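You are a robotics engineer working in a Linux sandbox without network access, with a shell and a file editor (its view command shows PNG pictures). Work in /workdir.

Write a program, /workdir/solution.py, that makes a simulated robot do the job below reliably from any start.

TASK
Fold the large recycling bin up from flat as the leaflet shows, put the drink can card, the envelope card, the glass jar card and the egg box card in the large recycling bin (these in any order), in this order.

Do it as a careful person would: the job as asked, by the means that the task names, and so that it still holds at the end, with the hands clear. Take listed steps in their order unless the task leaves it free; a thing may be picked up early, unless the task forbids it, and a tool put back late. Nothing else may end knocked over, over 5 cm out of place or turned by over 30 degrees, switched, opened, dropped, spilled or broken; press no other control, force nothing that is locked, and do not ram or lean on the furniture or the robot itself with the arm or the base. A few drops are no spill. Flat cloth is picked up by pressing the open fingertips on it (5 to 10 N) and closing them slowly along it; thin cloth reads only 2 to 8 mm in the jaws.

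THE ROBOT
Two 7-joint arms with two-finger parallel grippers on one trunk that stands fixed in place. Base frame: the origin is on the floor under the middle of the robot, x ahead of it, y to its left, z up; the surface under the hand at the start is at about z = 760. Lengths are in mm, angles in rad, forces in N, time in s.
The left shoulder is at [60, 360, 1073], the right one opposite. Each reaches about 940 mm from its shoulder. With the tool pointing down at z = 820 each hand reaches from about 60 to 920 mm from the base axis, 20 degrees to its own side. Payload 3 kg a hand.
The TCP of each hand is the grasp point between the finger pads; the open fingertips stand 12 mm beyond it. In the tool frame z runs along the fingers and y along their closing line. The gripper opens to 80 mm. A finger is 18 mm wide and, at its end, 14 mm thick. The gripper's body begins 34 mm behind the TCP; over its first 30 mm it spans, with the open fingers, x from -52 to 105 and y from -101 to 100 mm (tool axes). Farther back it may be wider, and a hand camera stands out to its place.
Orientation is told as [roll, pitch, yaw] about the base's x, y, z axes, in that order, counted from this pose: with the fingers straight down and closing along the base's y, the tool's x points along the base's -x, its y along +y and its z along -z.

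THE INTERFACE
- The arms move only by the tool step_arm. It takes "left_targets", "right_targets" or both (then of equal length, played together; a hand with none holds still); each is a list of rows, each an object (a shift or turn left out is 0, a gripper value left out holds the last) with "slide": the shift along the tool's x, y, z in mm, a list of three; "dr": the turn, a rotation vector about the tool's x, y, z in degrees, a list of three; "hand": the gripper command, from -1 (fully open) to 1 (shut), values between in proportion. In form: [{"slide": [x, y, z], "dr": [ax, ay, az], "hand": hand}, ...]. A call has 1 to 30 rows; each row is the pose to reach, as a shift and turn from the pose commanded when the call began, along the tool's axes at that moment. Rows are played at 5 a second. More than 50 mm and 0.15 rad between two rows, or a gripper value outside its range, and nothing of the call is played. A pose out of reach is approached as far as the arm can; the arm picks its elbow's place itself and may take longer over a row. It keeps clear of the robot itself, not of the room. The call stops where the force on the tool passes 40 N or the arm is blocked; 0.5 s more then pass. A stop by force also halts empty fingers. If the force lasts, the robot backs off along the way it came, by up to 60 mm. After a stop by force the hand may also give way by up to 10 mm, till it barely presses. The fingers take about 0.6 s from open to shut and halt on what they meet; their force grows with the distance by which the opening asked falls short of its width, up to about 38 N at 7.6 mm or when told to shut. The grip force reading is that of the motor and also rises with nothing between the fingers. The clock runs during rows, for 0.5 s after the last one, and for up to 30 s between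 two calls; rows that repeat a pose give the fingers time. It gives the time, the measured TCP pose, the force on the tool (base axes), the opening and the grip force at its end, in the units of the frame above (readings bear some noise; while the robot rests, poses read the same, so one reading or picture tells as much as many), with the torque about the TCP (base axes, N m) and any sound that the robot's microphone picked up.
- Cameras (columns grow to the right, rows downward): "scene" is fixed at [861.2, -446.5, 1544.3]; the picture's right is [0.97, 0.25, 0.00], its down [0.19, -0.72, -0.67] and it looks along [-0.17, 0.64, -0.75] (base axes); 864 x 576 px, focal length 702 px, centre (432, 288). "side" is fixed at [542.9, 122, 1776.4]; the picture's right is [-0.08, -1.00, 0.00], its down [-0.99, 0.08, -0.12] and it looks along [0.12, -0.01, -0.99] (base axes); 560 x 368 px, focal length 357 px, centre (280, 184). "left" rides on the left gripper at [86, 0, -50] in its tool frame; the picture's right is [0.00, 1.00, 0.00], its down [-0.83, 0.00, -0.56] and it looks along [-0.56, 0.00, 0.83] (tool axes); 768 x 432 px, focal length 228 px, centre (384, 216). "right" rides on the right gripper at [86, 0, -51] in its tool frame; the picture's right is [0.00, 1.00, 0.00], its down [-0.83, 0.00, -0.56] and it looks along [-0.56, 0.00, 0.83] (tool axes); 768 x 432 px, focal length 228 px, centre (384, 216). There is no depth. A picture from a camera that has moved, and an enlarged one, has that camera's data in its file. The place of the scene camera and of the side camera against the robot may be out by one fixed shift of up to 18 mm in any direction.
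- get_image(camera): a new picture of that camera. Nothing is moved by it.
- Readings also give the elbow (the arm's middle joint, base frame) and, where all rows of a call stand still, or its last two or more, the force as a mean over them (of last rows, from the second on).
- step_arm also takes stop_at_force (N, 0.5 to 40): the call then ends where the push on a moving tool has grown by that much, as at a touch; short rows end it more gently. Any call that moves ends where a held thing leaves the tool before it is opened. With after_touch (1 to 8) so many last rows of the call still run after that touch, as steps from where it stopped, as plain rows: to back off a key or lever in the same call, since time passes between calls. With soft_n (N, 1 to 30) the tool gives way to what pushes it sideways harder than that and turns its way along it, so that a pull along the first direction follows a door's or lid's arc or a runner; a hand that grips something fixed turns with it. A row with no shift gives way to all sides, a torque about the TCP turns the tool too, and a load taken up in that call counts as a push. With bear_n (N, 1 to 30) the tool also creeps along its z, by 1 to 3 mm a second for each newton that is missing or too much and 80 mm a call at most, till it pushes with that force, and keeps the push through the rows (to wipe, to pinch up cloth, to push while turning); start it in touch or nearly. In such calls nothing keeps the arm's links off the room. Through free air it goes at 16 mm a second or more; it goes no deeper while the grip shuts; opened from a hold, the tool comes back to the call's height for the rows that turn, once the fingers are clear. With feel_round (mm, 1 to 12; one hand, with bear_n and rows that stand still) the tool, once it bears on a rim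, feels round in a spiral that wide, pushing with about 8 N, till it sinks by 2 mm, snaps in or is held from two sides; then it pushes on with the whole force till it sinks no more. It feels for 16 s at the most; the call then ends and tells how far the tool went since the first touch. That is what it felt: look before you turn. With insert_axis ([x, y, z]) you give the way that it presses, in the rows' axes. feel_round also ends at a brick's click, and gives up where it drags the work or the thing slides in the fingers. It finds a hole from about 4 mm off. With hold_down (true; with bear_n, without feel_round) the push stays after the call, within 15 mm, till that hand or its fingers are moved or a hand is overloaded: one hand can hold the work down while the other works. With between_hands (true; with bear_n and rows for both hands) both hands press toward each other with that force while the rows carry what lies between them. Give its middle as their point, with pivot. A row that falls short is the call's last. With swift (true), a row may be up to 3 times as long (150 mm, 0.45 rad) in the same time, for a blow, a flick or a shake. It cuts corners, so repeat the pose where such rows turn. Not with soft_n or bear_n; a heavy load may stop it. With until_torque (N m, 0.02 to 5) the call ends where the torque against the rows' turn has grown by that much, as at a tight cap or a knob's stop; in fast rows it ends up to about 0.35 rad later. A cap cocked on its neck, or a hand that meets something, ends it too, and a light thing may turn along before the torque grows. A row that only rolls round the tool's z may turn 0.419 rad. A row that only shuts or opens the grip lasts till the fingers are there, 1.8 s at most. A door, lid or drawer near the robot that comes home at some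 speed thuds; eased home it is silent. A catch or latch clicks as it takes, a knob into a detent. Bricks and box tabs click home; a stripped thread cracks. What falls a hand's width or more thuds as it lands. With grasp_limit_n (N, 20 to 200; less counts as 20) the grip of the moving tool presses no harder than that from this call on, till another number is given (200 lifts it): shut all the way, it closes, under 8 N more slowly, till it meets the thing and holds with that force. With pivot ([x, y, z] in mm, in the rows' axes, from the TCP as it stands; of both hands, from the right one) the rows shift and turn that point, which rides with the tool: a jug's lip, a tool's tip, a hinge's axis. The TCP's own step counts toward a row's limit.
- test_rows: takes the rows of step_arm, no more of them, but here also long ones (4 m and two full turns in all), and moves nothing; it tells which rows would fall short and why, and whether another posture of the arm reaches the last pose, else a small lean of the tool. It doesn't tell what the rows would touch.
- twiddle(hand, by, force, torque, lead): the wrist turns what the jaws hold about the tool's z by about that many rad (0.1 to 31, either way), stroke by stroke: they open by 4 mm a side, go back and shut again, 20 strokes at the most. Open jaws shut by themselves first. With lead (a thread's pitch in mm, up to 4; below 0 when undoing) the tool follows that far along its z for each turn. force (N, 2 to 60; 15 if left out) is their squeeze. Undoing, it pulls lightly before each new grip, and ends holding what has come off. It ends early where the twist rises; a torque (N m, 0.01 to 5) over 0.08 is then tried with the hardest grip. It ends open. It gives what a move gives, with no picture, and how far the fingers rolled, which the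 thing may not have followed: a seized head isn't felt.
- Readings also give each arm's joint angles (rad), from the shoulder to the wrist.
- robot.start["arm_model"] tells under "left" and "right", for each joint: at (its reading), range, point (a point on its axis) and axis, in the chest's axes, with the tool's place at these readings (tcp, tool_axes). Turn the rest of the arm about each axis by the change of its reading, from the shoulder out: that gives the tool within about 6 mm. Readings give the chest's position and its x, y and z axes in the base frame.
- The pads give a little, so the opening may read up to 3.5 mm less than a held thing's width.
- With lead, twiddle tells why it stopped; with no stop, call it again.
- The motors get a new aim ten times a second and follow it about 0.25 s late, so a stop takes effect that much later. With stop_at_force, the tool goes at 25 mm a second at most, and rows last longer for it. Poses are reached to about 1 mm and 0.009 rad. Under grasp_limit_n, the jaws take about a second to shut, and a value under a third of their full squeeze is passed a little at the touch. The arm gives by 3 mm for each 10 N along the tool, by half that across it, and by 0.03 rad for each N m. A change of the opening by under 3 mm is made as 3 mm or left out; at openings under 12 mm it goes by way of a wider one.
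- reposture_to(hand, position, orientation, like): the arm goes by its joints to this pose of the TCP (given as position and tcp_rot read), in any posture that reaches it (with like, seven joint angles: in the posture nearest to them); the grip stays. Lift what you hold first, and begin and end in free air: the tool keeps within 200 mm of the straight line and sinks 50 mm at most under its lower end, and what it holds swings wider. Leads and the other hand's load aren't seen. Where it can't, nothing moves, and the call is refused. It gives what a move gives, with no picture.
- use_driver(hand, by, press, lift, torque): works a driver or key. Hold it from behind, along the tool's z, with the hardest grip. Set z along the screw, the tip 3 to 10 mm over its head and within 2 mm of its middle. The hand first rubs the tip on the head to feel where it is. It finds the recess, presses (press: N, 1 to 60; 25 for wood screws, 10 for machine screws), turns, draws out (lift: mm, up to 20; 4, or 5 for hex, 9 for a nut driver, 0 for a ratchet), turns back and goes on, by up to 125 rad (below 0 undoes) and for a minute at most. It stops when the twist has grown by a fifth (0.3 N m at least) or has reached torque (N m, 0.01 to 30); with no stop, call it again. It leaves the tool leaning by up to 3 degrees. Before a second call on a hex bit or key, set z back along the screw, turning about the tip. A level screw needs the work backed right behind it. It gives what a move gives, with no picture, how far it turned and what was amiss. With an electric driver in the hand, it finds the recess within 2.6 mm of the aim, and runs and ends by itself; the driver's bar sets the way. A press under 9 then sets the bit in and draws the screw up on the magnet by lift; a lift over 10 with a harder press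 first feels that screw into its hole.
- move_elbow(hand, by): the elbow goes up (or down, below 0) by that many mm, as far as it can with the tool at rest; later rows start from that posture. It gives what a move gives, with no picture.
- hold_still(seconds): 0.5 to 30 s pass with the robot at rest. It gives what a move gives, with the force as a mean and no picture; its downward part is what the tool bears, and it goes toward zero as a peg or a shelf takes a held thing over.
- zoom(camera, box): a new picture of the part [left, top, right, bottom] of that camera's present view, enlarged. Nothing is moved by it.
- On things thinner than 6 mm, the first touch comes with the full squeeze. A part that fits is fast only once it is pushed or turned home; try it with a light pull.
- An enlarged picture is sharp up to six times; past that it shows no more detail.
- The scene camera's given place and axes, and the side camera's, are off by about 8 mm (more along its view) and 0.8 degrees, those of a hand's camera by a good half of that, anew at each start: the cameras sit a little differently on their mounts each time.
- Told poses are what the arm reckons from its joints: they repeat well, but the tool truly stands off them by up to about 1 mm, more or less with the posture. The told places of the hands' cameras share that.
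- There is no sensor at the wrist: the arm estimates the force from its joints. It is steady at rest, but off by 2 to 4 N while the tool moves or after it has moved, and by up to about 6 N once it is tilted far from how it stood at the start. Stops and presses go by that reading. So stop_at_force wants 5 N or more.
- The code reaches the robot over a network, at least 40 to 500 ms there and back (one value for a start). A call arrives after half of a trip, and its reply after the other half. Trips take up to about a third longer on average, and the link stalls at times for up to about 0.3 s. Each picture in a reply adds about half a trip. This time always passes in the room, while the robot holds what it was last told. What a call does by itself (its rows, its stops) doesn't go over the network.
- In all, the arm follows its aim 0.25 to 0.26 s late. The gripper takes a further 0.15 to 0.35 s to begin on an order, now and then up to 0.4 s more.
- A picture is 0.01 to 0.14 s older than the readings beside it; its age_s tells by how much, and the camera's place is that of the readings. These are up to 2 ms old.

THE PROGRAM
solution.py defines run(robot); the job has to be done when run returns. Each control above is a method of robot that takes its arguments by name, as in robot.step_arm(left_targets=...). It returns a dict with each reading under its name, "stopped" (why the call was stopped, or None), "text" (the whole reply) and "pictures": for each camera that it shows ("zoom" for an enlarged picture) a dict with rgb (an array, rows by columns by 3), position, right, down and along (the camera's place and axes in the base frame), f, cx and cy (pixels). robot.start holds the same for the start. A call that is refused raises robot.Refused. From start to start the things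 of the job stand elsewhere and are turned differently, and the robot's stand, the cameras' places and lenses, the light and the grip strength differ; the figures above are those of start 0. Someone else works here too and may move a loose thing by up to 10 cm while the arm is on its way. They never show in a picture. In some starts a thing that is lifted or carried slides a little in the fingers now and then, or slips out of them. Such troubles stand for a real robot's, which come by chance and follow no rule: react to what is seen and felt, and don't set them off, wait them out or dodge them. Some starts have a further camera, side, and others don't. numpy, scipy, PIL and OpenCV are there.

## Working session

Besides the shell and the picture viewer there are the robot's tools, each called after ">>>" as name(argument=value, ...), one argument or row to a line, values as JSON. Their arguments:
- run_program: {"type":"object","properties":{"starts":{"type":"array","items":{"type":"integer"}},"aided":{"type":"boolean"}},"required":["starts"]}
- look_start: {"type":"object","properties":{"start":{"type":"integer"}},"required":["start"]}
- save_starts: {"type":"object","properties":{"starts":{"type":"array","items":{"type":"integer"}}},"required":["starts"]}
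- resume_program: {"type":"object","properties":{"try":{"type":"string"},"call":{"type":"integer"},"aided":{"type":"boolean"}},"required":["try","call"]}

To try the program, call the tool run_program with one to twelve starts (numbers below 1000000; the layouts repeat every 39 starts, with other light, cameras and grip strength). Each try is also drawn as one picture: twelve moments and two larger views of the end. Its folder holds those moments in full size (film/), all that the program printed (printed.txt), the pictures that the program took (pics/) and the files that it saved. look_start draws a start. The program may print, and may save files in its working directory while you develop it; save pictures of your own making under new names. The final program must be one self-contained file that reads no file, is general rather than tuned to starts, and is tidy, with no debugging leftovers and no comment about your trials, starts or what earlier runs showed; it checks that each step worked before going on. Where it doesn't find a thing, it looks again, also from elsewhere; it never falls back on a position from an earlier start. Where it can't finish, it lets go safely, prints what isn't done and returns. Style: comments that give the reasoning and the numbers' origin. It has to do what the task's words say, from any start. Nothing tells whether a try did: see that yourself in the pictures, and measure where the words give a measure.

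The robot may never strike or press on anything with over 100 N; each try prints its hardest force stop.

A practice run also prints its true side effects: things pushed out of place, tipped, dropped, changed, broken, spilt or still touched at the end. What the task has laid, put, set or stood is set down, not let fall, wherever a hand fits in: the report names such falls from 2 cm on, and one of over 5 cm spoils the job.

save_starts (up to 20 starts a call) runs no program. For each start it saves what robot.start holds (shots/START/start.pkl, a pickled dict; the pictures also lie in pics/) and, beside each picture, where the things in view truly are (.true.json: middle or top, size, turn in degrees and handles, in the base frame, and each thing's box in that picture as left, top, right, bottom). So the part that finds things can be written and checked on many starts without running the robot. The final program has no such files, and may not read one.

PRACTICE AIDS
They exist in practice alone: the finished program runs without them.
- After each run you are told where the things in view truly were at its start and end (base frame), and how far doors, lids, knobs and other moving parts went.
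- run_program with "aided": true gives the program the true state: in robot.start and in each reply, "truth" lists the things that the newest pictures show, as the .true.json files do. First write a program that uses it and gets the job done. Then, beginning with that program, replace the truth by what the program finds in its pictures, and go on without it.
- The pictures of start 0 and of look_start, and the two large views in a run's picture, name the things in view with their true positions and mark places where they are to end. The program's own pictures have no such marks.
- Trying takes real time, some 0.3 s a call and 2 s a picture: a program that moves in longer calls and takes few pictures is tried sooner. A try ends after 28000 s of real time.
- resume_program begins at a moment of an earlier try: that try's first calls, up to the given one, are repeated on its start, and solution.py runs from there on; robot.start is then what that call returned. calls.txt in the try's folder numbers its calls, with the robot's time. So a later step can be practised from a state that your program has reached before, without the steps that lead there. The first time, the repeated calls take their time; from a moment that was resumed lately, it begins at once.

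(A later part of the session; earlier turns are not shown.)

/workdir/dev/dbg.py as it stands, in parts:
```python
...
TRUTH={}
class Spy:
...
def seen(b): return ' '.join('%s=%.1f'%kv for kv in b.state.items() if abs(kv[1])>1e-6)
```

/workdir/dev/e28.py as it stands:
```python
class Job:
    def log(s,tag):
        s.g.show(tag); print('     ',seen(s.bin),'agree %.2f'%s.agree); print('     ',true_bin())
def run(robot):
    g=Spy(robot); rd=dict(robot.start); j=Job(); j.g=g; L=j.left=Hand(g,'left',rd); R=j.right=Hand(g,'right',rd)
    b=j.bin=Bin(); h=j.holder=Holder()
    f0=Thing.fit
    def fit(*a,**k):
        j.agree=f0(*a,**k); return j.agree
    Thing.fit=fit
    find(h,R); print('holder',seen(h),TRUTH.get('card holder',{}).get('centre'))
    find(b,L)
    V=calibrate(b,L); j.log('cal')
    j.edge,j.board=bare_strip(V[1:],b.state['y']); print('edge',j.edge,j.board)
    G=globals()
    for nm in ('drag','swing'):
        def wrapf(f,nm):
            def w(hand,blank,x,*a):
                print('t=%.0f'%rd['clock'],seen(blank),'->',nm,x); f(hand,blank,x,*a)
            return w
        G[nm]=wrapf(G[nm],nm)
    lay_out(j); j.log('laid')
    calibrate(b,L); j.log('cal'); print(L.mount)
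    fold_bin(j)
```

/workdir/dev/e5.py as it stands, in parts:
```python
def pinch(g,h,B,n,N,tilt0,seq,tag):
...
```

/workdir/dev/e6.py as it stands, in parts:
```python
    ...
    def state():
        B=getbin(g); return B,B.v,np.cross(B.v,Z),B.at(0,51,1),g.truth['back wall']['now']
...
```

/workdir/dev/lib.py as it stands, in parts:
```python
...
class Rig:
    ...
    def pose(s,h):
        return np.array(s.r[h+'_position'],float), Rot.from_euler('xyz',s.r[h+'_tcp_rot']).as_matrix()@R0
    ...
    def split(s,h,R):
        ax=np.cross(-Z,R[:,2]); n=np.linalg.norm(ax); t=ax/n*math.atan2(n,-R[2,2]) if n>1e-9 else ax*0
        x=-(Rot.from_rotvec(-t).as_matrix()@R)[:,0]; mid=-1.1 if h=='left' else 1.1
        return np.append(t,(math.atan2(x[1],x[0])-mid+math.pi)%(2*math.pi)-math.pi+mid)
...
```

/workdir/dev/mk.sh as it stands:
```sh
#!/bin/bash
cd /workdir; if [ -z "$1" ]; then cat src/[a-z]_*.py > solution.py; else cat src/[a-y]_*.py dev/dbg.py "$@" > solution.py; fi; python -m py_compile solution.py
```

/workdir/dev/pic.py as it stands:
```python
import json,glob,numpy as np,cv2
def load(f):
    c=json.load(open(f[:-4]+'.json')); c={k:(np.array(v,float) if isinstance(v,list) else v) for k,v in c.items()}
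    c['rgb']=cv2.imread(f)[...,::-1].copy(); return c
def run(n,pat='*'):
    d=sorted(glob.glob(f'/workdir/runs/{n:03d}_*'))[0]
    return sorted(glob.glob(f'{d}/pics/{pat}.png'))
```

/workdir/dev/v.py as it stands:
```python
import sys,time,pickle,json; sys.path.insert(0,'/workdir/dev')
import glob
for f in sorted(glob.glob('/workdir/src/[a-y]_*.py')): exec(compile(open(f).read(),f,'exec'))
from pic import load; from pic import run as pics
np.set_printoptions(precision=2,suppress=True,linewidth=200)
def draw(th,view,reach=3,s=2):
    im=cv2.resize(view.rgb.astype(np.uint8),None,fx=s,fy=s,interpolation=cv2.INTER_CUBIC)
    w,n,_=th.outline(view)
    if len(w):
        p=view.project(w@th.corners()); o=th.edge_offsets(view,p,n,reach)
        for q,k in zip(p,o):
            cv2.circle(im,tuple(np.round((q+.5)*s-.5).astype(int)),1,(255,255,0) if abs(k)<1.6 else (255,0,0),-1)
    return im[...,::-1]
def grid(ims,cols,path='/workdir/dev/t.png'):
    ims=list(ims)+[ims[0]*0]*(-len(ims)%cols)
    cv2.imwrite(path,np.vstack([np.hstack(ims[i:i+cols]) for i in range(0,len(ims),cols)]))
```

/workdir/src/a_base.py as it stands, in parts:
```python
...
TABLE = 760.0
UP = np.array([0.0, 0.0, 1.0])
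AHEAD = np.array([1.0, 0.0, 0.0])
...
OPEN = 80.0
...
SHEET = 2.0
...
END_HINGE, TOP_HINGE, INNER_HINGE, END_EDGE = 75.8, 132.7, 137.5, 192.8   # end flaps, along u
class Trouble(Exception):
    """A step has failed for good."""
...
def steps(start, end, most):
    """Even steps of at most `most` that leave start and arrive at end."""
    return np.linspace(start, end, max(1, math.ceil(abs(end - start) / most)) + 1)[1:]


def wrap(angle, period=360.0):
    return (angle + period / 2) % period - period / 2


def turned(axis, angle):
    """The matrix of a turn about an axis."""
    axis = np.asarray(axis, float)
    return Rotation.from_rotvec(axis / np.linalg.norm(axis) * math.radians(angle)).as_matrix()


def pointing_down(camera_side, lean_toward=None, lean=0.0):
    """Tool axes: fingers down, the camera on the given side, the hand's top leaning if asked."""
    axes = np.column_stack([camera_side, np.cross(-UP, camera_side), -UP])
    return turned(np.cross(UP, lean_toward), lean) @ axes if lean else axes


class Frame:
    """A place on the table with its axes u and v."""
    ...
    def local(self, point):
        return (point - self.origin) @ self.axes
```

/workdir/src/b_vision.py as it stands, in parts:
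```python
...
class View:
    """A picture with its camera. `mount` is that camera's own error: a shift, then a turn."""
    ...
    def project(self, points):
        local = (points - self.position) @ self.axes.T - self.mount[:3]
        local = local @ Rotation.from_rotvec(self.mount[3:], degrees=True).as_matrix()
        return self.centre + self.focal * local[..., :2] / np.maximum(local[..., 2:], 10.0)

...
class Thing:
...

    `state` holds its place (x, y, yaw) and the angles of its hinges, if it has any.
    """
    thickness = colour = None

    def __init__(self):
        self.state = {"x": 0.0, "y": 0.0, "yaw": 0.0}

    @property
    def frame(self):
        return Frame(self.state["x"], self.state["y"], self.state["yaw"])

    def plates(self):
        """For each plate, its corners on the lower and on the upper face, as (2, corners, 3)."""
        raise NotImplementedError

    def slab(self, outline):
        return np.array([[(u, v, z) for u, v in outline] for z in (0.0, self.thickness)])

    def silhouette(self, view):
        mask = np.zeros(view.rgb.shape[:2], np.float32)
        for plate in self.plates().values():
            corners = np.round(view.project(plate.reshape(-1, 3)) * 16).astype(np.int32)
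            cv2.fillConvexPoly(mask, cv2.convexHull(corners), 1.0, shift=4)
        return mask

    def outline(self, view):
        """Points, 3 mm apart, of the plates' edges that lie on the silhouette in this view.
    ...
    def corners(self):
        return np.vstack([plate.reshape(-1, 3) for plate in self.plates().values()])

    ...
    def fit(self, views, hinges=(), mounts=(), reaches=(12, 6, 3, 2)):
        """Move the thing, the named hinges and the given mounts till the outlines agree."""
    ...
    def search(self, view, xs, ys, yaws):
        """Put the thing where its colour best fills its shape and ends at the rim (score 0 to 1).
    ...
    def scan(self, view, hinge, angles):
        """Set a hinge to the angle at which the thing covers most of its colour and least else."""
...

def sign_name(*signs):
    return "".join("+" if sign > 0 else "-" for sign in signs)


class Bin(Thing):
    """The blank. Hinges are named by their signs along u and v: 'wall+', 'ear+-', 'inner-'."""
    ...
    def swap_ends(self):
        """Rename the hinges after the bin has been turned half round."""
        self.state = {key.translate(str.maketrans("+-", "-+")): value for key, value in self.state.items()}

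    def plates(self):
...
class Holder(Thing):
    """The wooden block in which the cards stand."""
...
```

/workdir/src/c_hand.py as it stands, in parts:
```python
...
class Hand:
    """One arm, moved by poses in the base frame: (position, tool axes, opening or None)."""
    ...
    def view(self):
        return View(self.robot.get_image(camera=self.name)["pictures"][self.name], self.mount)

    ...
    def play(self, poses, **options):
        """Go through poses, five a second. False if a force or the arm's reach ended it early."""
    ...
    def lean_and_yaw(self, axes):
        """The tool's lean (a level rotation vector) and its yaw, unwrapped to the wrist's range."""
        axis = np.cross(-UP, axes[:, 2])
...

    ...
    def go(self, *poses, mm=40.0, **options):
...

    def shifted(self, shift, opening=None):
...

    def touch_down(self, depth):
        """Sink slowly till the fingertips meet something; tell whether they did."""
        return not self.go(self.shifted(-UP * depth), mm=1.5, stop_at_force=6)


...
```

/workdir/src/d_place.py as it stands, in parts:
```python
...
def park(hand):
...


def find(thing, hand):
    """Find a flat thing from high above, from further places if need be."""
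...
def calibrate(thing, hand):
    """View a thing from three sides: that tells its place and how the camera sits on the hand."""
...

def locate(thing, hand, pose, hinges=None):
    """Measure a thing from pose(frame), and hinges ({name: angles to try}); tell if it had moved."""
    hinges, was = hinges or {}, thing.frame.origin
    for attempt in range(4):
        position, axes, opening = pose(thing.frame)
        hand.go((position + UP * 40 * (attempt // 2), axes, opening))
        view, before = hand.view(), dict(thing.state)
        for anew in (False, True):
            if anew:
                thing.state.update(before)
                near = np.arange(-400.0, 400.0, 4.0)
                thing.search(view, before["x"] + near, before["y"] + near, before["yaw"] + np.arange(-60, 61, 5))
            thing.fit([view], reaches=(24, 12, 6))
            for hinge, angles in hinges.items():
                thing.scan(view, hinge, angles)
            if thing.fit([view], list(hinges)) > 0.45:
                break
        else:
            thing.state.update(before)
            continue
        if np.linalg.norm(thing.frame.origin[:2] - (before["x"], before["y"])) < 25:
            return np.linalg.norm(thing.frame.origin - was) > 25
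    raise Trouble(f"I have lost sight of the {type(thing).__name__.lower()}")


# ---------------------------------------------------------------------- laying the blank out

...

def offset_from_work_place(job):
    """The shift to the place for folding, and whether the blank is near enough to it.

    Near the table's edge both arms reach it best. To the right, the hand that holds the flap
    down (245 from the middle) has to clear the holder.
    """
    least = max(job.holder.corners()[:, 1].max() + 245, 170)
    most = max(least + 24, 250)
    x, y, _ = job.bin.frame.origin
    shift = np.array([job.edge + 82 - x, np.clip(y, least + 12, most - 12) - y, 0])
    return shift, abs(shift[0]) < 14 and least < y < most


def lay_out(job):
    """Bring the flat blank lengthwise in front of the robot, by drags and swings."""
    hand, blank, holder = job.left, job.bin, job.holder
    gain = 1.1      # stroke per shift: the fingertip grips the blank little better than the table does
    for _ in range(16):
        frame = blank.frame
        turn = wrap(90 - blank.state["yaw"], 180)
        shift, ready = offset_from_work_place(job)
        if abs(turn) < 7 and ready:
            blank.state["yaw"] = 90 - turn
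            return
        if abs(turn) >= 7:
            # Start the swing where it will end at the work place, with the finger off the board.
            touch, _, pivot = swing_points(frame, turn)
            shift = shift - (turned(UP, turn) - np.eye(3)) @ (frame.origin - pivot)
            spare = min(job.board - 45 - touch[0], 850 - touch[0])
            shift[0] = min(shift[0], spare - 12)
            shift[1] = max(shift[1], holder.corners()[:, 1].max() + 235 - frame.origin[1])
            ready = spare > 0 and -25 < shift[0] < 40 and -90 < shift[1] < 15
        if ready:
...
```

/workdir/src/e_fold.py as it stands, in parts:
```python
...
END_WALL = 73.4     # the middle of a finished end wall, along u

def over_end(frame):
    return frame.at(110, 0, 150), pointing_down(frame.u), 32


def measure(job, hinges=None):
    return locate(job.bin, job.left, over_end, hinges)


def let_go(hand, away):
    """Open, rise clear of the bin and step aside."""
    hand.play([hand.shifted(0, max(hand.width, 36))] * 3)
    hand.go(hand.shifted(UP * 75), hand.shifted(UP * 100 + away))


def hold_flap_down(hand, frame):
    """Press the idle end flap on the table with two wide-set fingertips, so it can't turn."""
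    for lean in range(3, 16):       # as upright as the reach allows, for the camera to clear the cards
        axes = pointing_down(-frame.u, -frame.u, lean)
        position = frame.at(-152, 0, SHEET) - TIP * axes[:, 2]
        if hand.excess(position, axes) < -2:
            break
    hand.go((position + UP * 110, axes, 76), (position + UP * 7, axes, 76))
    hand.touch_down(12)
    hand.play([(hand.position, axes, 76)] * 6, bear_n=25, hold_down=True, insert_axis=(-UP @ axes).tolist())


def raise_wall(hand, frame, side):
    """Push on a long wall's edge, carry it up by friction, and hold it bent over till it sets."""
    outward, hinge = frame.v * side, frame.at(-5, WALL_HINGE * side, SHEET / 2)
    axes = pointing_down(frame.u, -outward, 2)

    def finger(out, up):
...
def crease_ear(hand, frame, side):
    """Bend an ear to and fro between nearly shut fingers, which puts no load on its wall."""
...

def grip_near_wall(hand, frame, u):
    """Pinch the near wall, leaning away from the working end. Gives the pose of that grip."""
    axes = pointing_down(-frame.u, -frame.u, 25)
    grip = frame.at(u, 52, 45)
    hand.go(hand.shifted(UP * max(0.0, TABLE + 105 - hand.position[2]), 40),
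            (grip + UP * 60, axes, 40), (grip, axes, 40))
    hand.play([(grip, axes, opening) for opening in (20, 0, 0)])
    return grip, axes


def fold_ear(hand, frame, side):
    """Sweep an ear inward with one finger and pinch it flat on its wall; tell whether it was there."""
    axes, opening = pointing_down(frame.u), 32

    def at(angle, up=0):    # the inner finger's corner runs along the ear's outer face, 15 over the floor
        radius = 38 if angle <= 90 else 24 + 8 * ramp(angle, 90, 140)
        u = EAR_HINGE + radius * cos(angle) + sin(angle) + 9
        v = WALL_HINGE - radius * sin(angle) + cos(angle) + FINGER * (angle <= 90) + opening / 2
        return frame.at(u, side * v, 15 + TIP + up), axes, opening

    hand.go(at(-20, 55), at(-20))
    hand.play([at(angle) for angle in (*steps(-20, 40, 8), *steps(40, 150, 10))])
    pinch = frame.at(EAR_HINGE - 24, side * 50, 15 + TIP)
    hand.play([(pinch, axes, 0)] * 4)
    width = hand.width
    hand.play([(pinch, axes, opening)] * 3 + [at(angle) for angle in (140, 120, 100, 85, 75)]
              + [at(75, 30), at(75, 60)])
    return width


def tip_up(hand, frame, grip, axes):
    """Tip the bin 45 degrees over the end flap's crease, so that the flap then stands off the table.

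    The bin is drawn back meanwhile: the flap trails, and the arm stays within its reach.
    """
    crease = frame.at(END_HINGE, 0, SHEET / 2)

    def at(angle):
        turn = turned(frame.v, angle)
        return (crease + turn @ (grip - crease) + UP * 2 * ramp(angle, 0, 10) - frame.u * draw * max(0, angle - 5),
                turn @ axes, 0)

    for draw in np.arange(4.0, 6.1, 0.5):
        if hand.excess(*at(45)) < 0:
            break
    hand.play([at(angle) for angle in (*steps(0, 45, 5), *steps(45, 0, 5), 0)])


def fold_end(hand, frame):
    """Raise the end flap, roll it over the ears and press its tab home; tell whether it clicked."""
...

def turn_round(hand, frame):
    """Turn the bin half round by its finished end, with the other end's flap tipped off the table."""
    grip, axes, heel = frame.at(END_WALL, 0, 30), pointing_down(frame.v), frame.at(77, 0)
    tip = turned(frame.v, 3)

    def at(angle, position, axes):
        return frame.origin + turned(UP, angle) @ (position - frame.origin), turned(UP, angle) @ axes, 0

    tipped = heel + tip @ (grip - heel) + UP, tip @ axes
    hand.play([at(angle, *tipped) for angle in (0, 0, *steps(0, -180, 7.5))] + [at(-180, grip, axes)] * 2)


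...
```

```bash
cd /workdir; head -60 runs/044_start17/printed.txt | cut -c1-220
```

```text
holder x=647.5 y=-223.3 yaw=66.8 None
cal t=12.2 l p=[631.  221.8 970.3] F=[-1.1 -0.1  0. ] w=0.0 r p=[ 449.7 -299.8 1039.6] F=[-0.1 -0.4 -0.3] w=0.0
      x=633.4 y=206.7 yaw=88.4 agree 1.00
      true [634.0, 206.0, 761.0] 89.0 0 
edge 430.0 749.0
t=12 x=633.4 y=206.7 yaw=88.4 -> drag [-133.5    0.     0. ]
laid t=24.5 l p=[562.4 206.7 960.7] F=[ 0.3 -1.7 -0.3] w=0.0 r p=[ 449.9 -299.7 1039.5] F=[-0.1 -0.1 -0.2] w=0.0
      x=511.1 y=203.4 yaw=91.1 agree 1.00
      true [511.0, 203.0, 761.0] 91.0 0 
cal t=34.4 l p=[509.  213.2 970. ] F=[ 0.  -0.2 -0.4] w=0.0 r p=[ 449.7 -299.7 1039.6] F=[-0.7  0.  -0.1] w=0.0
      x=510.8 y=203.2 yaw=91.1 agree 0.99
      true [511.0, 203.0, 761.0] 91.0 0 
[-2.9 -3.2 -8.3 -0.4 -0.5 -0.1]
held t=45.4 l p=[508.6 313.4 909.6] F=[ 1.  -1.   0.3] w=31.8 r p=[514.   51.7 774.2] F=[-7.3 -5.4 25.8] w=76.2
      x=510.4 y=204.3 yaw=91.5 agree 0.82
      true [511.0, 204.0, 761.0] 92.0 0 
wall+ t=70.9 l p=[507.1 314.3 910.5] F=[-0.2 -1.7  0.6] w=31.8 r p=[516.2  52.8 774.1] F=[-1.  -1.3 24.3] w=76.2
      x=516.7 y=204.7 yaw=90.0 wall+=92.2 ear++=-12.0 ear-+=-12.0 agree 0.68
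      true [517.0, 204.0, 761.0] 90.0 0 bw=91 lbe=-14 rbe=-14
wall- t=94.8 l p=[516.  314.6 909.9] F=[-0.2 -2.  -0.1] w=31.8 r p=[515.6  53.2 774.2] F=[-2.4 -1.6 24.1] w=76.2
      x=513.2 y=205.1 yaw=91.0 wall+=92.2 ear++=-12.0 ear-+=-12.0 wall-=92.5 ear+-=-12.0 ear--=-12.0 agree 0.57
      true [514.0, 205.0, 761.0] 91.0 0 lbe=-14 lfe=-14 rbe=-14 rfe=-14
fork t=108.0 l p=[511.5 314.  910. ] F=[-0.4 -0.9 -0.3] w=31.8 r p=[515.8  53.3 774.2] F=[-2.6 -1.9 25.2] w=76.2
      x=513.7 y=205.3 yaw=90.9 wall+=92.2 ear++=-12.0 ear-+=-12.0 wall-=92.5 ear+-=60.0 ear--=-12.0 agree 0.53
      true [514.0, 205.0, 761.0] 91.0 0 lbe=-14 lfe=-14 rbe=-14 rfe=67
gripped t=112.9 l p=[511.7 315.5 910. ] F=[ 0.4 -1.5 -0.7] w=31.8 r p=[462.8 144.5 803.8] F=[-0.9  0.3 -0.9] w=1.5
      x=512.1 y=204.5 yaw=90.4 wall+=92.2 ear++=-12.0 ear-+=-12.0 wall-=92.5 ear+-=60.0 ear--=-12.0 agree 0.49
      true [513.0, 204.0, 761.0] 91.0 0 bw=90 fw=85 lbe=-14 lfe=-14 rbe=-14 rfe=67
ear 5.5 t=124.5 l p=[510.6 313.5 909.8] F=[ 0.2 -0.1 -0.8] w=31.8 r p=[463.  143.4 803.6] F=[ 0.2  0.5 -0.3] w=1.5
      x=511.1 y=205.0 yaw=90.9 wall+=92.2 ear++=-12.0 ear-+=-12.0 wall-=92.5 ear+-=90.0 ear--=-12.0 agree 0.50
      true [512.0, 204.0, 761.0] 91.0 0 bw=90 fw=88 lbe=-14 lfe=-14 rbe=-14 rfe=91
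ear 5.9 t=136.1 l p=[510.3 314.9 910.4] F=[-1.  -0.2 -0.3] w=31.8 r p=[462.9 143.7 803.7] F=[-0.3  0.5 -0.9] w=1.5
      x=512.0 y=204.5 yaw=90.8 wall+=92.2 ear++=90.0 ear-+=-12.0 wall-=92.5 ear+-=90.0 ear--=-12.0 agree 0.54
      true [512.0, 204.0, 761.0] 91.0 0 bw=90 fw=88 lbe=-14 lfe=-14 rbe=91 rfe=91
tipped t=147.4 l p=[510.8 314.6 909.1] F=[-0.2 -0.6 -1. ] w=32.2 r p=[462.8 145.4 805.4] F=[-1.6  1.1 -1.3] w=1.5
      x=512.2 y=206.5 yaw=90.6 wall+=92.2 ear++=90.0 ear-+=-12.0 outer+=16.5 wall-=92.5 ear+-=90.0 ear--=-12.0 agree 0.53
      true [513.0, 206.0, 762.0] 91.0 1 bw=89 fw=88 lbe=-14 lfe=-14 rbe=91 rfe=90
  [STOP t=164 stopped in row 4 (left hand): the held thing left the tool; the commanded pose i]
  [heard click t=169]
end True t=169.0 l p=[512.2 279.5 784.7] F=[-1.3 -2.8 17.8] w=12.2 r p=[462.7 145.4 804.5] F=[-0.2  4.7 -0.6] w=1.5
      x=512.2 y=206.5 yaw=90.6 wall+=92.2 ear++=90.0 ear-+=-12.0 outer+=16.5 wall-=92.5 ear+-=90.0 ear--=-12.0 agree 0.53
      true [513.0, 206.0, 762.0] 91.0 0 bw=90 fw=88 lbe=-14 rbe=89 rfe=89 riw=83 row=90 rwt=96
  [t=174 right hand out of reach, approached as far as the arm can: row 2 (row 2: the arm would meet the other arm; short by 27.0 mm and 0.0 rad)]
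  [t=180 left hand out of reach, approached as far as the arm can: row 19 (row 19: the arm would meet the other arm; short by 10.0 mm and 0.122 rad)]
  [STOP t=183 stopped in row 2 (right hand): the force on the tool passed its limit at 40 N (t]
done t=185.6 l p=[510.7 316.1 911.3] F=[ 0.3 -1.  -0.5] w=32.2 r p=[461.5 145.6 854.9] F=[-0.4  0.  -0.7] w=35.5
      x=497.4 y=221.6 yaw=155.4 wall-=92.2 ear--=90.0 ear+-=-12.0 outer-=90.0 top-=94.0 inner-=85.0 wall+=92.5 ear-+=90.0 ear++=-12.0 agree 0.83
      true [498.0, 222.0, 761.0] -24.0 0 bw=90 fw=88 lbe=-14 lfe=-14 rbe=89 rfe=89 riw=84 row=90 rwt=95
gripped t=193.3 l p=[396.9 267.  909.1] F=[ 0.6 -0.6  0.4] w=32.2 r p=[520.9 153.  805.2] F=[-1.7  0.1  0.6] w=1.5
      x=496.3 y=220.8 yaw=155.4 wall-=92.2 ear--=90.0 ear+-=-12.0 outer-=90.0 top-=94.0 inner-=85.0 wall+=92.5 ear-+=90.0 ear++=-12.0 agree 0.70
      true [497.0, 220.0, 761.0] -25.0 0 bw=90 fw=90 lbe=-14 lfe=-14 rbe=89 rfe=90 riw=84 row=90 rwt=95
ear 5.5 t=206.1 l p=[397.  267.2 910.3] F=[ 0.6  0.1 -0.8] w=31.8 r p=[521.1 153.7 805.7] F=[0.3 1.1 0.3] w=1.5
      x=496.9 y=221.2 yaw=155.2 wall-=92.2 ear--=90.0 ear+-=90.0 outer-=90.0 top-=94.0 inner-=85.0 wall+=92.5 ear-+=90.0 ear++=-12.0 agree 0.75
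      true [497.0, 221.0, 761.0] -25.0 0 bw=90 fw=90 lbe=91 lfe=-14 rbe=89 rfe=90 riw=84 row=90 rwt=95
ear 5.9 t=219.4 l p=[398.4 266.1 910.1] F=[ 0.1  0.1 -1. ] w=31.8 r p=[520.9 153.6 805.5] F=[-0.5 -0.1 -0.6] w=1.5
      x=496.5 y=220.2 yaw=154.9 wall-=92.2 ear--=90.0 ear+-=90.0 outer-=90.0 top-=94.0 inner-=85.0 wall+=92.5 ear-+=90.0 ear++=90.0 agree 0.79
      true [498.0, 220.0, 762.0] -25.0 1 bw=90 fw=91 lbe=91 lfe=91 rbe=89 rfe=90 riw=84 row=90 rwt=95
  [t=223 left hand out of reach, approached as far as the arm can: row 9 (row 9: the arm would meet the robot's body; short by 13.0 mm and 0.157 rad)]
tipped t=229.6 l p=[396.7 266.9 909.9] F=[-0.2  0.4 -0.5] w=32.2 r p=[521.2 153.9 805.4] F=[-1.3 -0.4  0.2] w=1.5
      x=496.0 y=221.0 yaw=155.6 wall-=92.2 ear--=90.0 ear+-=90.0 outer-=90.0 top-=94.0 inner-=85.0 wall+=92.5 ear-+=90.0 ear++=90.0 outer+=16.4 agree 0.78
```

View /workdir/runs/044_start17/film.png

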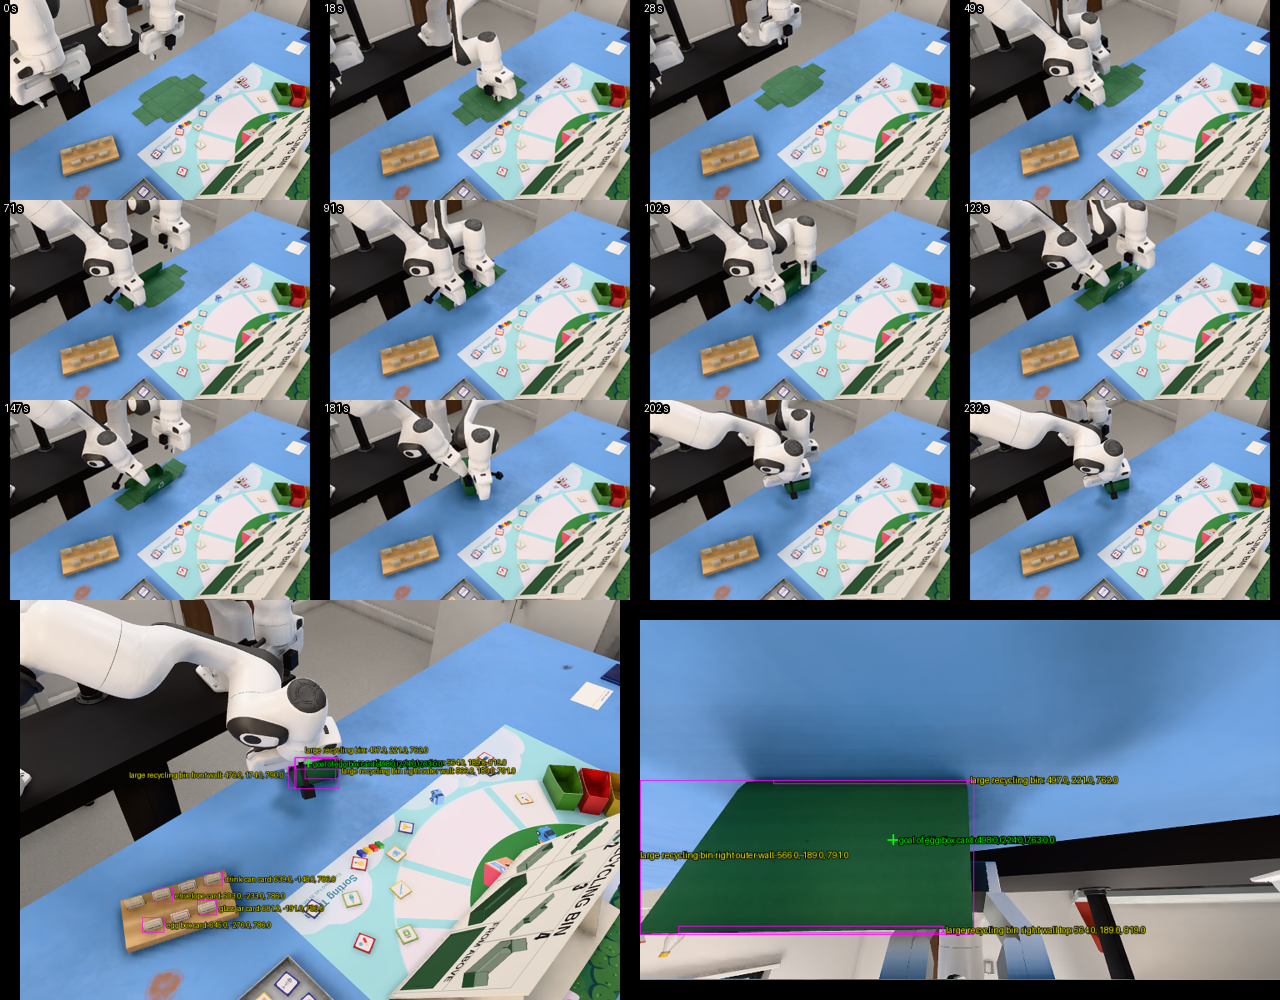

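```bash
cd /workdir; cat > dev/t2.py <<'EOF'
exec(open('/workdir/dev/v.py').read())
fs=pics(44,'*left'); print([f.split('/')[-1] for f in fs])
m=np.array([-2.9,-3.2,-8.3,-0.4,-0.5,-0.1])
import re
lines=[l for l in open('/workdir/runs/044_start17/printed.txt') if 'agree' in l][3:]
lines=[l for i,l in enumerate(lines) if i!=8]
ims=[]
for f,l in zip(fs[9:],lines):
    b=Bin(); b.state.update({k:float(v) for k,v in re.findall(r'(\S+)=(\S+)',l)})
    v=View(load(f),m); ims.append(draw(b,v,s=1)[60:,134:634])
grid([ims[i] for i in (0,2,3,4,6,7,8,9,11)],3)
EOF
python dev/t2.py
```

```text
['000_left.png', '004_left.png', '007_left.png', '009_left.png', '012_left.png', '020_left.png', '023_left.png', '025_left.png', '028_left.png', '034_left.png', '045_left.png', '055_left.png', '064_left.png', '068_left.png', '076_left.png', '083_left.png', '089_left.png', '110_left.png', '115_left.png', '122_left.png', '129_left.png', '134_left.png']
```

View /workdir/dev/t.png

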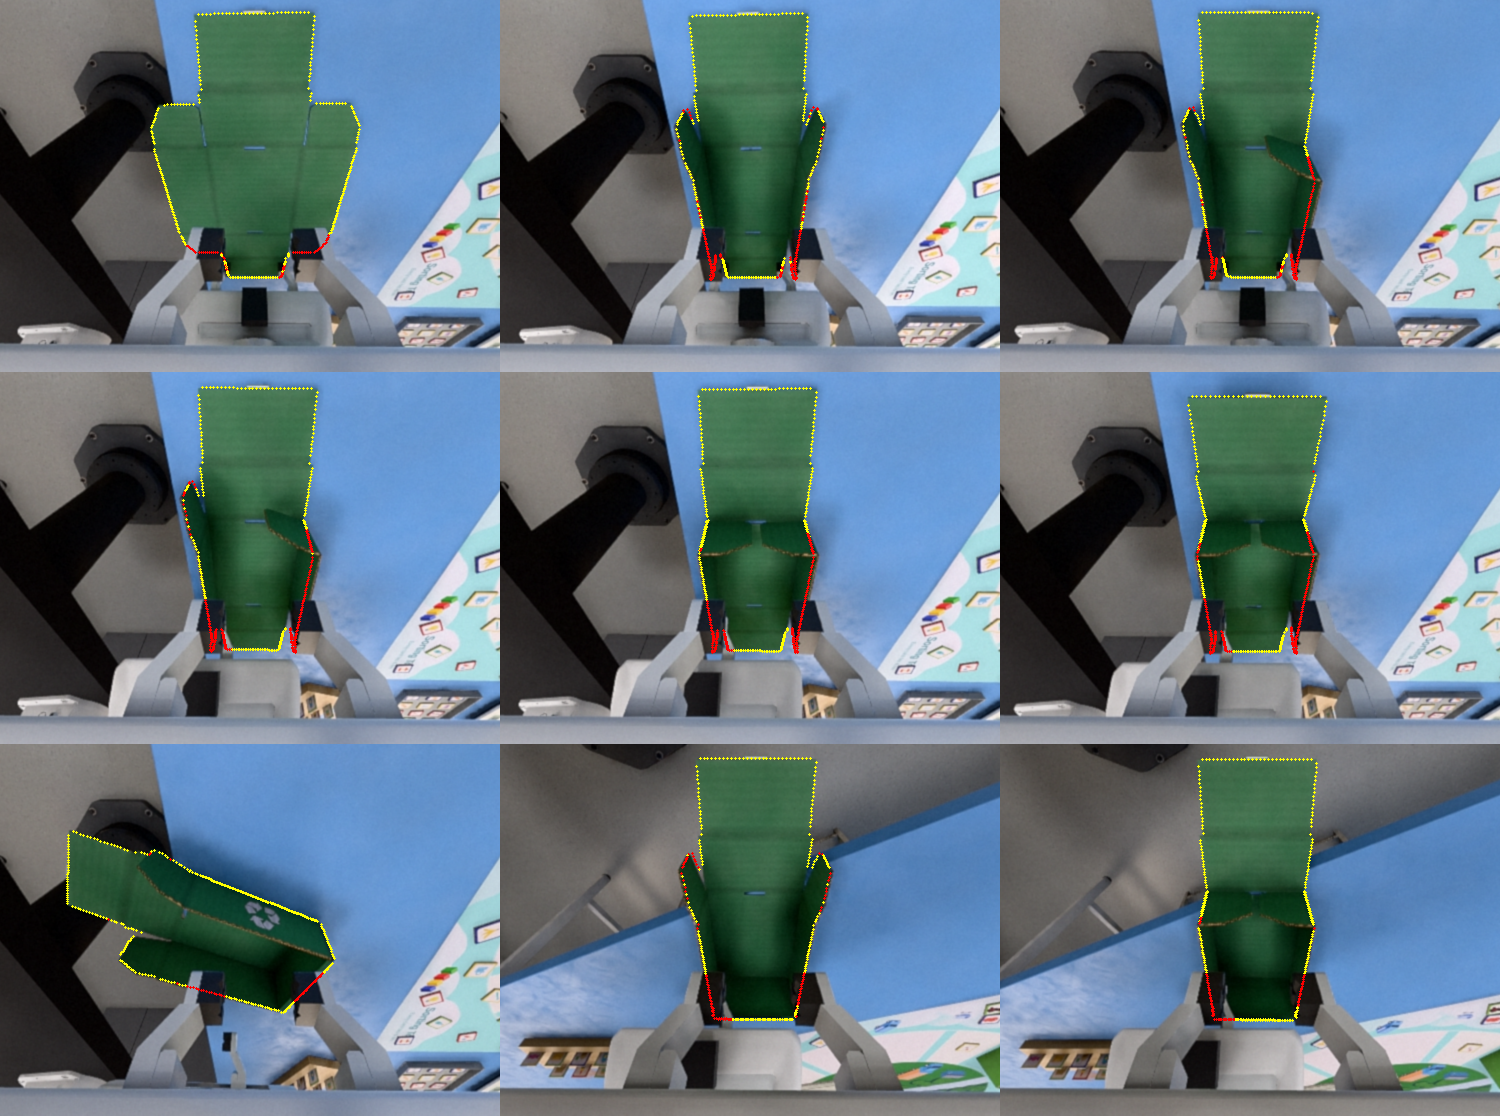

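```bash
cd /workdir; python - <<'EOF'
p='src/b_vision.py'; s=open(p).read()
s=s.replace('''    @property
    def frame(self):
        return Frame(self.state["x"], self.state["y"], self.state["yaw"])
''','''    @property
    def place(self):
        return np.array([self.state[key] for key in ("x", "y", "yaw")])

    @property
    def frame(self):
        return Frame(*self.place)

    def loose_hinges(self):
        """The hinges that give a little at every touch, and so are measured every time."""
        return []
''')
s=s.replace('''        """Rename the hinges after the bin has been turned half round."""
        self.state = {key.translate(str.maketrans("+-", "-+")): value for key, value in self.state.items()}
''','''        """Describe the same bin with its frame turned half round."""
        self.state = {key.translate(str.maketrans("+-", "-+")): value for key, value in self.state.items()}
        self.state["yaw"] += 180

    def loose_hinges(self):
        return [name for name, angle in self.state.items()
                if name.startswith("wall") and angle > 45 or name.startswith("outer") and 5 < angle < 60]
''')
s=s.replace('''def sign_name(''','''def sign_name(''')
open(p,'w').write(s)

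p='src/d_place.py'; s=open(p).read()
a=s.index("def locate("); b=s.index("# ---------------------------------------------------------------------- laying")
s=s[:a]+'''def locate(thing, hand, pose, scans=None):
    """Measure a thing from pose(frame), with the hinges in scans ({name: angles to try}).

    If it isn't where it should be, it is searched for, and then measured from its new place.
    """
    def match(view):
        thing.fit([view], reaches=(24, 12, 6))
        for hinge, angles in (scans or {}).items():
            thing.scan(view, hinge, angles)
        return thing.fit([view], sorted({*thing.loose_hinges(), *(scans or {})})) > 0.55

    height = 0
    for _ in range(5):
        position, axes, opening = pose(thing.frame)
        hand.go((position + UP * height, axes, opening))
        view, before, (x, y, yaw) = hand.view(), dict(thing.state), thing.place
        if not match(view):
            thing.state.update(before)
            near = np.arange(-400.0, 400.0, 4.0)
            thing.search(view, x + near, y + near, yaw + np.arange(-90, 91, 5))
            if not match(view):
                thing.state.update(before)
                height += 40
                continue
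        if np.linalg.norm(thing.place - (x, y, yaw)) < 20:
            return view
        height = 0
    raise Trouble(f"I have lost sight of the {type(thing).__name__.lower()}")


'''+s[b:]
a=s.index("def offset_from_work_place("); b=s.index("def lay_out(")
s=s[:a]+'''def work_place(job):
    """The nearest place (x, y, yaw) for folding, and whether the bin stands near enough to it.

    Near the table's edge both arms reach it best. To the right, the hand that holds the flap
    down (245 from the middle) has to clear the holder.
    """
    least = max(job.holder.corners()[:, 1].max() + 245, 170)
    most = max(least + 24, 250)
    x, y, yaw = job.bin.place
    return (np.array([job.edge + 82, np.clip(y, least + 12, most - 12), 90]),
            abs(x - job.edge - 82) < 14 and least < y < most and abs(yaw - 90) < 7)


'''+s[b:]
s=s.replace('''        frame = blank.frame
        turn = wrap(90 - blank.state["yaw"], 180)
        shift, ready = offset_from_work_place(job)
        if abs(turn) < 7 and ready:
            blank.state["yaw"] = 90 - turn
            return
''','''        blank.state["yaw"] %= 180
        frame, (goal, ready) = blank.frame, work_place(job)
        if ready:
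            return
        turn, shift = 90 - blank.state["yaw"], Frame(*goal).origin - frame.origin
''')
open(p,'w').write(s)

p='src/e_fold.py'; s=open(p).read()
a=s.index("def over_end("); b=s.index("def hold_flap_down(")
s=s[:a]+'''def over_end(frame):
    return frame.at(110, 0, 150), pointing_down(frame.u), OPEN


def measure(job, scans=None):
    locate(job.bin, job.left, over_end, scans)


def let_go(hand):
    """Open, and draw back along the fingers till they are clear of the bin."""
    hand.play([hand.shifted(0, max(hand.width, 36))] * 3)
    hand.go(hand.shifted(-90 * hand.axes[:, 2]))


def slide_bin(hand, box, goal, grip, tipped=None):
    """Slide the bin to a place (x, y, yaw) by a grip, holding it in the pose `tipped` on the way."""
    start, frame = box.place, box.frame

    def at(share, pose):
        now = Frame(*(start + (goal - start) * share))
        return now.at(*frame.local(pose[0])), now.axes @ frame.axes.T @ pose[1], 0

    shares = steps(0, 1, 1 / max(1, np.linalg.norm((goal - start)[:2]) / 20, abs(goal[2] - start[2]) / 7.5))
    hand.play([at(share, tipped or grip) for share in (0, 0, *shares)] + [at(1, grip)] * 2)
    now = frame.origin + hand.position - grip[0]
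    turn = hand.lean_and_yaw(hand.axes)[3] - hand.lean_and_yaw(grip[1])[3]
    x, y, _ = hand.position + turned(UP, turn) @ (frame.origin - grip[0])
    box.state.update(x=x, y=y, yaw=start[2] + turn)


'''.replace("    now = frame.origin + hand.position - grip[0]\n","")+s[b:]
a=s.index("def grip_near_wall("); b=s.index("def fold_ear(")
s=s[:a]+'''def wall_grip(box):
    """A grip on the near wall that leans away from the working end and clears the other."""
    frame = box.frame
    return frame.at(-50 if box.state["outer-"] > 45 else -60, 52, 45), pointing_down(-frame.u, -frame.u, 25)


def grip_near_wall(job):
    """Take the measured bin by its near wall, bring it to the work place and measure it there."""
    hand = job.right
    for _ in range(3):
        position, axes = wall_grip(job.bin)
        if np.linalg.norm(hand.position - position) > 12:
            hand.go(hand.shifted(UP * max(0.0, TABLE + 105 - hand.position[2]), 40), (position + UP * 60, axes, 40))
        if hand.go((position, axes, 40)) and hand.pinch(position, axes) > 0.7:     # the wall reads 1.5
            goal, near = work_place(job)
            if not near:
                slide_bin(hand, job.bin, goal, (position, axes))
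            measure(job)
            if np.linalg.norm(hand.position - wall_grip(job.bin)[0]) < 8:
                return
        let_go(hand)
        measure(job)
    raise Trouble("I can't get hold of the bin's wall")


'''+s[b:]
s=s.replace('''    hand.play([(pinch, axes, 0)] * 4)
    width = hand.width
''','''    doubled = hand.pinch(pinch, axes) > 3       # ear and wall read 4 to 6, the wall alone 1.5
''').replace("    return width\n","    return doubled\n")
s=s.replace("def tip_up(hand, frame, grip, axes):","def tip_up(hand, box):").replace('''    crease = frame.at(END_HINGE, 0, SHEET / 2)
''','''    frame, grip, axes = box.frame, hand.position, hand.axes
    crease = frame.at(END_HINGE, 0, SHEET / 2)
''')
a=s.index("def turn_round(")
s=s[:a]+'''def move_by_end(job, end, goal):
    """Pinch a finished end wall and slide the bin to a place, its other end tipped off the table."""
    hand, box = job.left, job.bin
    for _ in range(4):
        frame = box.frame
        position, axes = frame.at(END_WALL * end, 0, 30), pointing_down(frame.v * end)
        hand.go((position + UP * 75, axes, 30))
        if hand.go((position, axes, 30)) and hand.pinch(position, axes) > 3:       # three layers read 6
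            heel, tip = frame.at(77 * end, 0), turned(frame.v, 3 * end)
            slide_bin(hand, box, goal, (position, axes), (heel + tip @ (position - heel) + UP, tip @ axes))
        let_go(hand)
        measure(job)
        if np.linalg.norm(box.place - goal) < 12:
            return
    raise Trouble("I can't move the bin by its end wall")


def raise_walls(job):
    """Stand both long walls up, and loosen the far ear while its wall still has no other support."""
    left, right, box = job.left, job.right, job.bin
    for _ in range(3):
        lay_out(job)
        calibrate(box, left)
        hold_flap_down(right, box.frame)
        measure(job); job.log("held")
        if np.linalg.norm(box.frame.local(right.position)[:2] - (-153, 0)) < 10:
            break
        let_go(right)       # the blank was moved while the hand was on its way
        park(right)
    else:
        raise Trouble("I can't hold the blank down")
    for side in (1, -1):
        wall = "wall" + sign_name(side)
        box.state.update({"ear" + sign_name(end, side): -13.0 for end in (1, -1)})      # they splay as it bends
        for _ in range(3):
            raise_wall(left, box.frame, side)
            measure(job, {wall: range(0, 131, 10)}); job.log(wall)
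            if box.state[wall] > 80:
                break
        else:
            raise Trouble("a long wall won't stay up")
    crease_ear(left, box.frame, -1)
    box.state["ear+-"] = 65.0
    let_go(right)
    measure(job); job.log("fork")


def close_end(job):
    """Fold the ears and the flap of the end at +u, and see that it stays shut."""
    left, right, box = job.left, job.right, job.bin
    grip_near_wall(job); job.log("gripped")
    for side in (-1, 1):
        ear = "ear+" + sign_name(side)
        for _ in range(3):
            doubled = fold_ear(left, box.frame, side)
            box.state[ear] = 90.0 if doubled else box.state[ear]
            measure(job); job.log("ear %s" % doubled)
            if doubled:
                break
        else:
            raise Trouble("an ear won't fold in")
    for _ in range(4):
        if box.state["outer+"] < 11:        # the finger needs 20 mm under the flap's tip
            left.go((box.frame.at(230, 0, 150), pointing_down(box.frame.u), OPEN))
            tip_up(right, box)
            right.play([right.shifted(0, 30)] * 4)      # let it settle, in case it slid in the fingers
            box.state["outer+"] = 16.0
            measure(job, {"outer+": range(0, 41, 5)}); job.log("tipped")
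            grip_near_wall(job); job.log("gripped")
            continue
        clicked = fold_end(left, box.frame); job.log("end %s" % clicked)
        let_go(left)
        box.state.update({"outer+": 90.0, "top+": 94.0, "inner+": 85.0})
        measure(job); job.log("shut")
        if clicked:
            let_go(right)
            right.go(right.shifted(-150 * box.frame.u))
            return
    raise Trouble("an end of the bin won't lock")


def fold_bin(job):
    raise_walls(job)
    close_end(job)
    job.bin.swap_ends()
    move_by_end(job, -1, work_place(job)[0]); job.log("turned")
    close_end(job)


'''
open(p,'w').write(s)

p='src/c_hand.py'; s=open(p).read()
s=s.replace('''    def touch_down(self, depth):''','''    def pinch(self, position, axes):
        """Shut the fingers at this pose and tell how wide they stay."""
        self.play([(position, axes, 0)] * 4)
        return self.width

    def touch_down(self, depth):''')
open(p,'w').write(s)

p='dev/e28.py'; s=open(p).read()
s=s.replace('''    lay_out(j); j.log('laid')
    calibrate(b,L); j.log('cal'); print(L.mount)
''','')
open(p,'w').write(s)
EOF
cat > dev/e29.py <<'EOF'
def zoom_on(hand,view,points):
    px=view.project(points); lo,hi=px.min(0),px.max(0); half=max((hi-lo)/(16,9))/2*np.array([16,9])
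    box=np.clip([*((lo+hi)/2-half),*((lo+hi)/2+half)],0,[768,432,768,432]).round().astype(int).tolist()
    return View(hand.robot.zoom(camera=hand.name,box=box)['pictures']['zoom'],hand.mount)
def run(robot):
    g=Spy(robot); rd=dict(robot.start); L=Hand(g,'left',rd); R=Hand(g,'right',rd)
    h=Holder()
    find(h,R); calibrate(h,R); print('holder',seen(h),R.mount)
    f=h.frame
    print({k:(f.local(np.array(v['centre'])).round(1).tolist(),round(wrap(v['yaw']-h.state['yaw']))) for k,v in TRUTH.items() if k.endswith('card')})
    for s in (1,-1):
        side=f.v*s
        yaw=np.clip(R.lean_and_yaw(pointing_down(side))[3],-95,215); side=turned(UP,yaw)@-AHEAD
        R.go((f.at(0,0,130)+45*side,pointing_down(side),80))
        v=R.view()
        z=zoom_on(R,v,np.array([f.at(u,w,z) for u in(-95,95) for w in(-40,40) for z in (15,45)]))
    json.dump(dict(place=h.place.tolist(),mount=R.mount.tolist()),open('h.json','w'))
EOF
dev/mk.sh dev/e29.py
```

```text
(no output)
```

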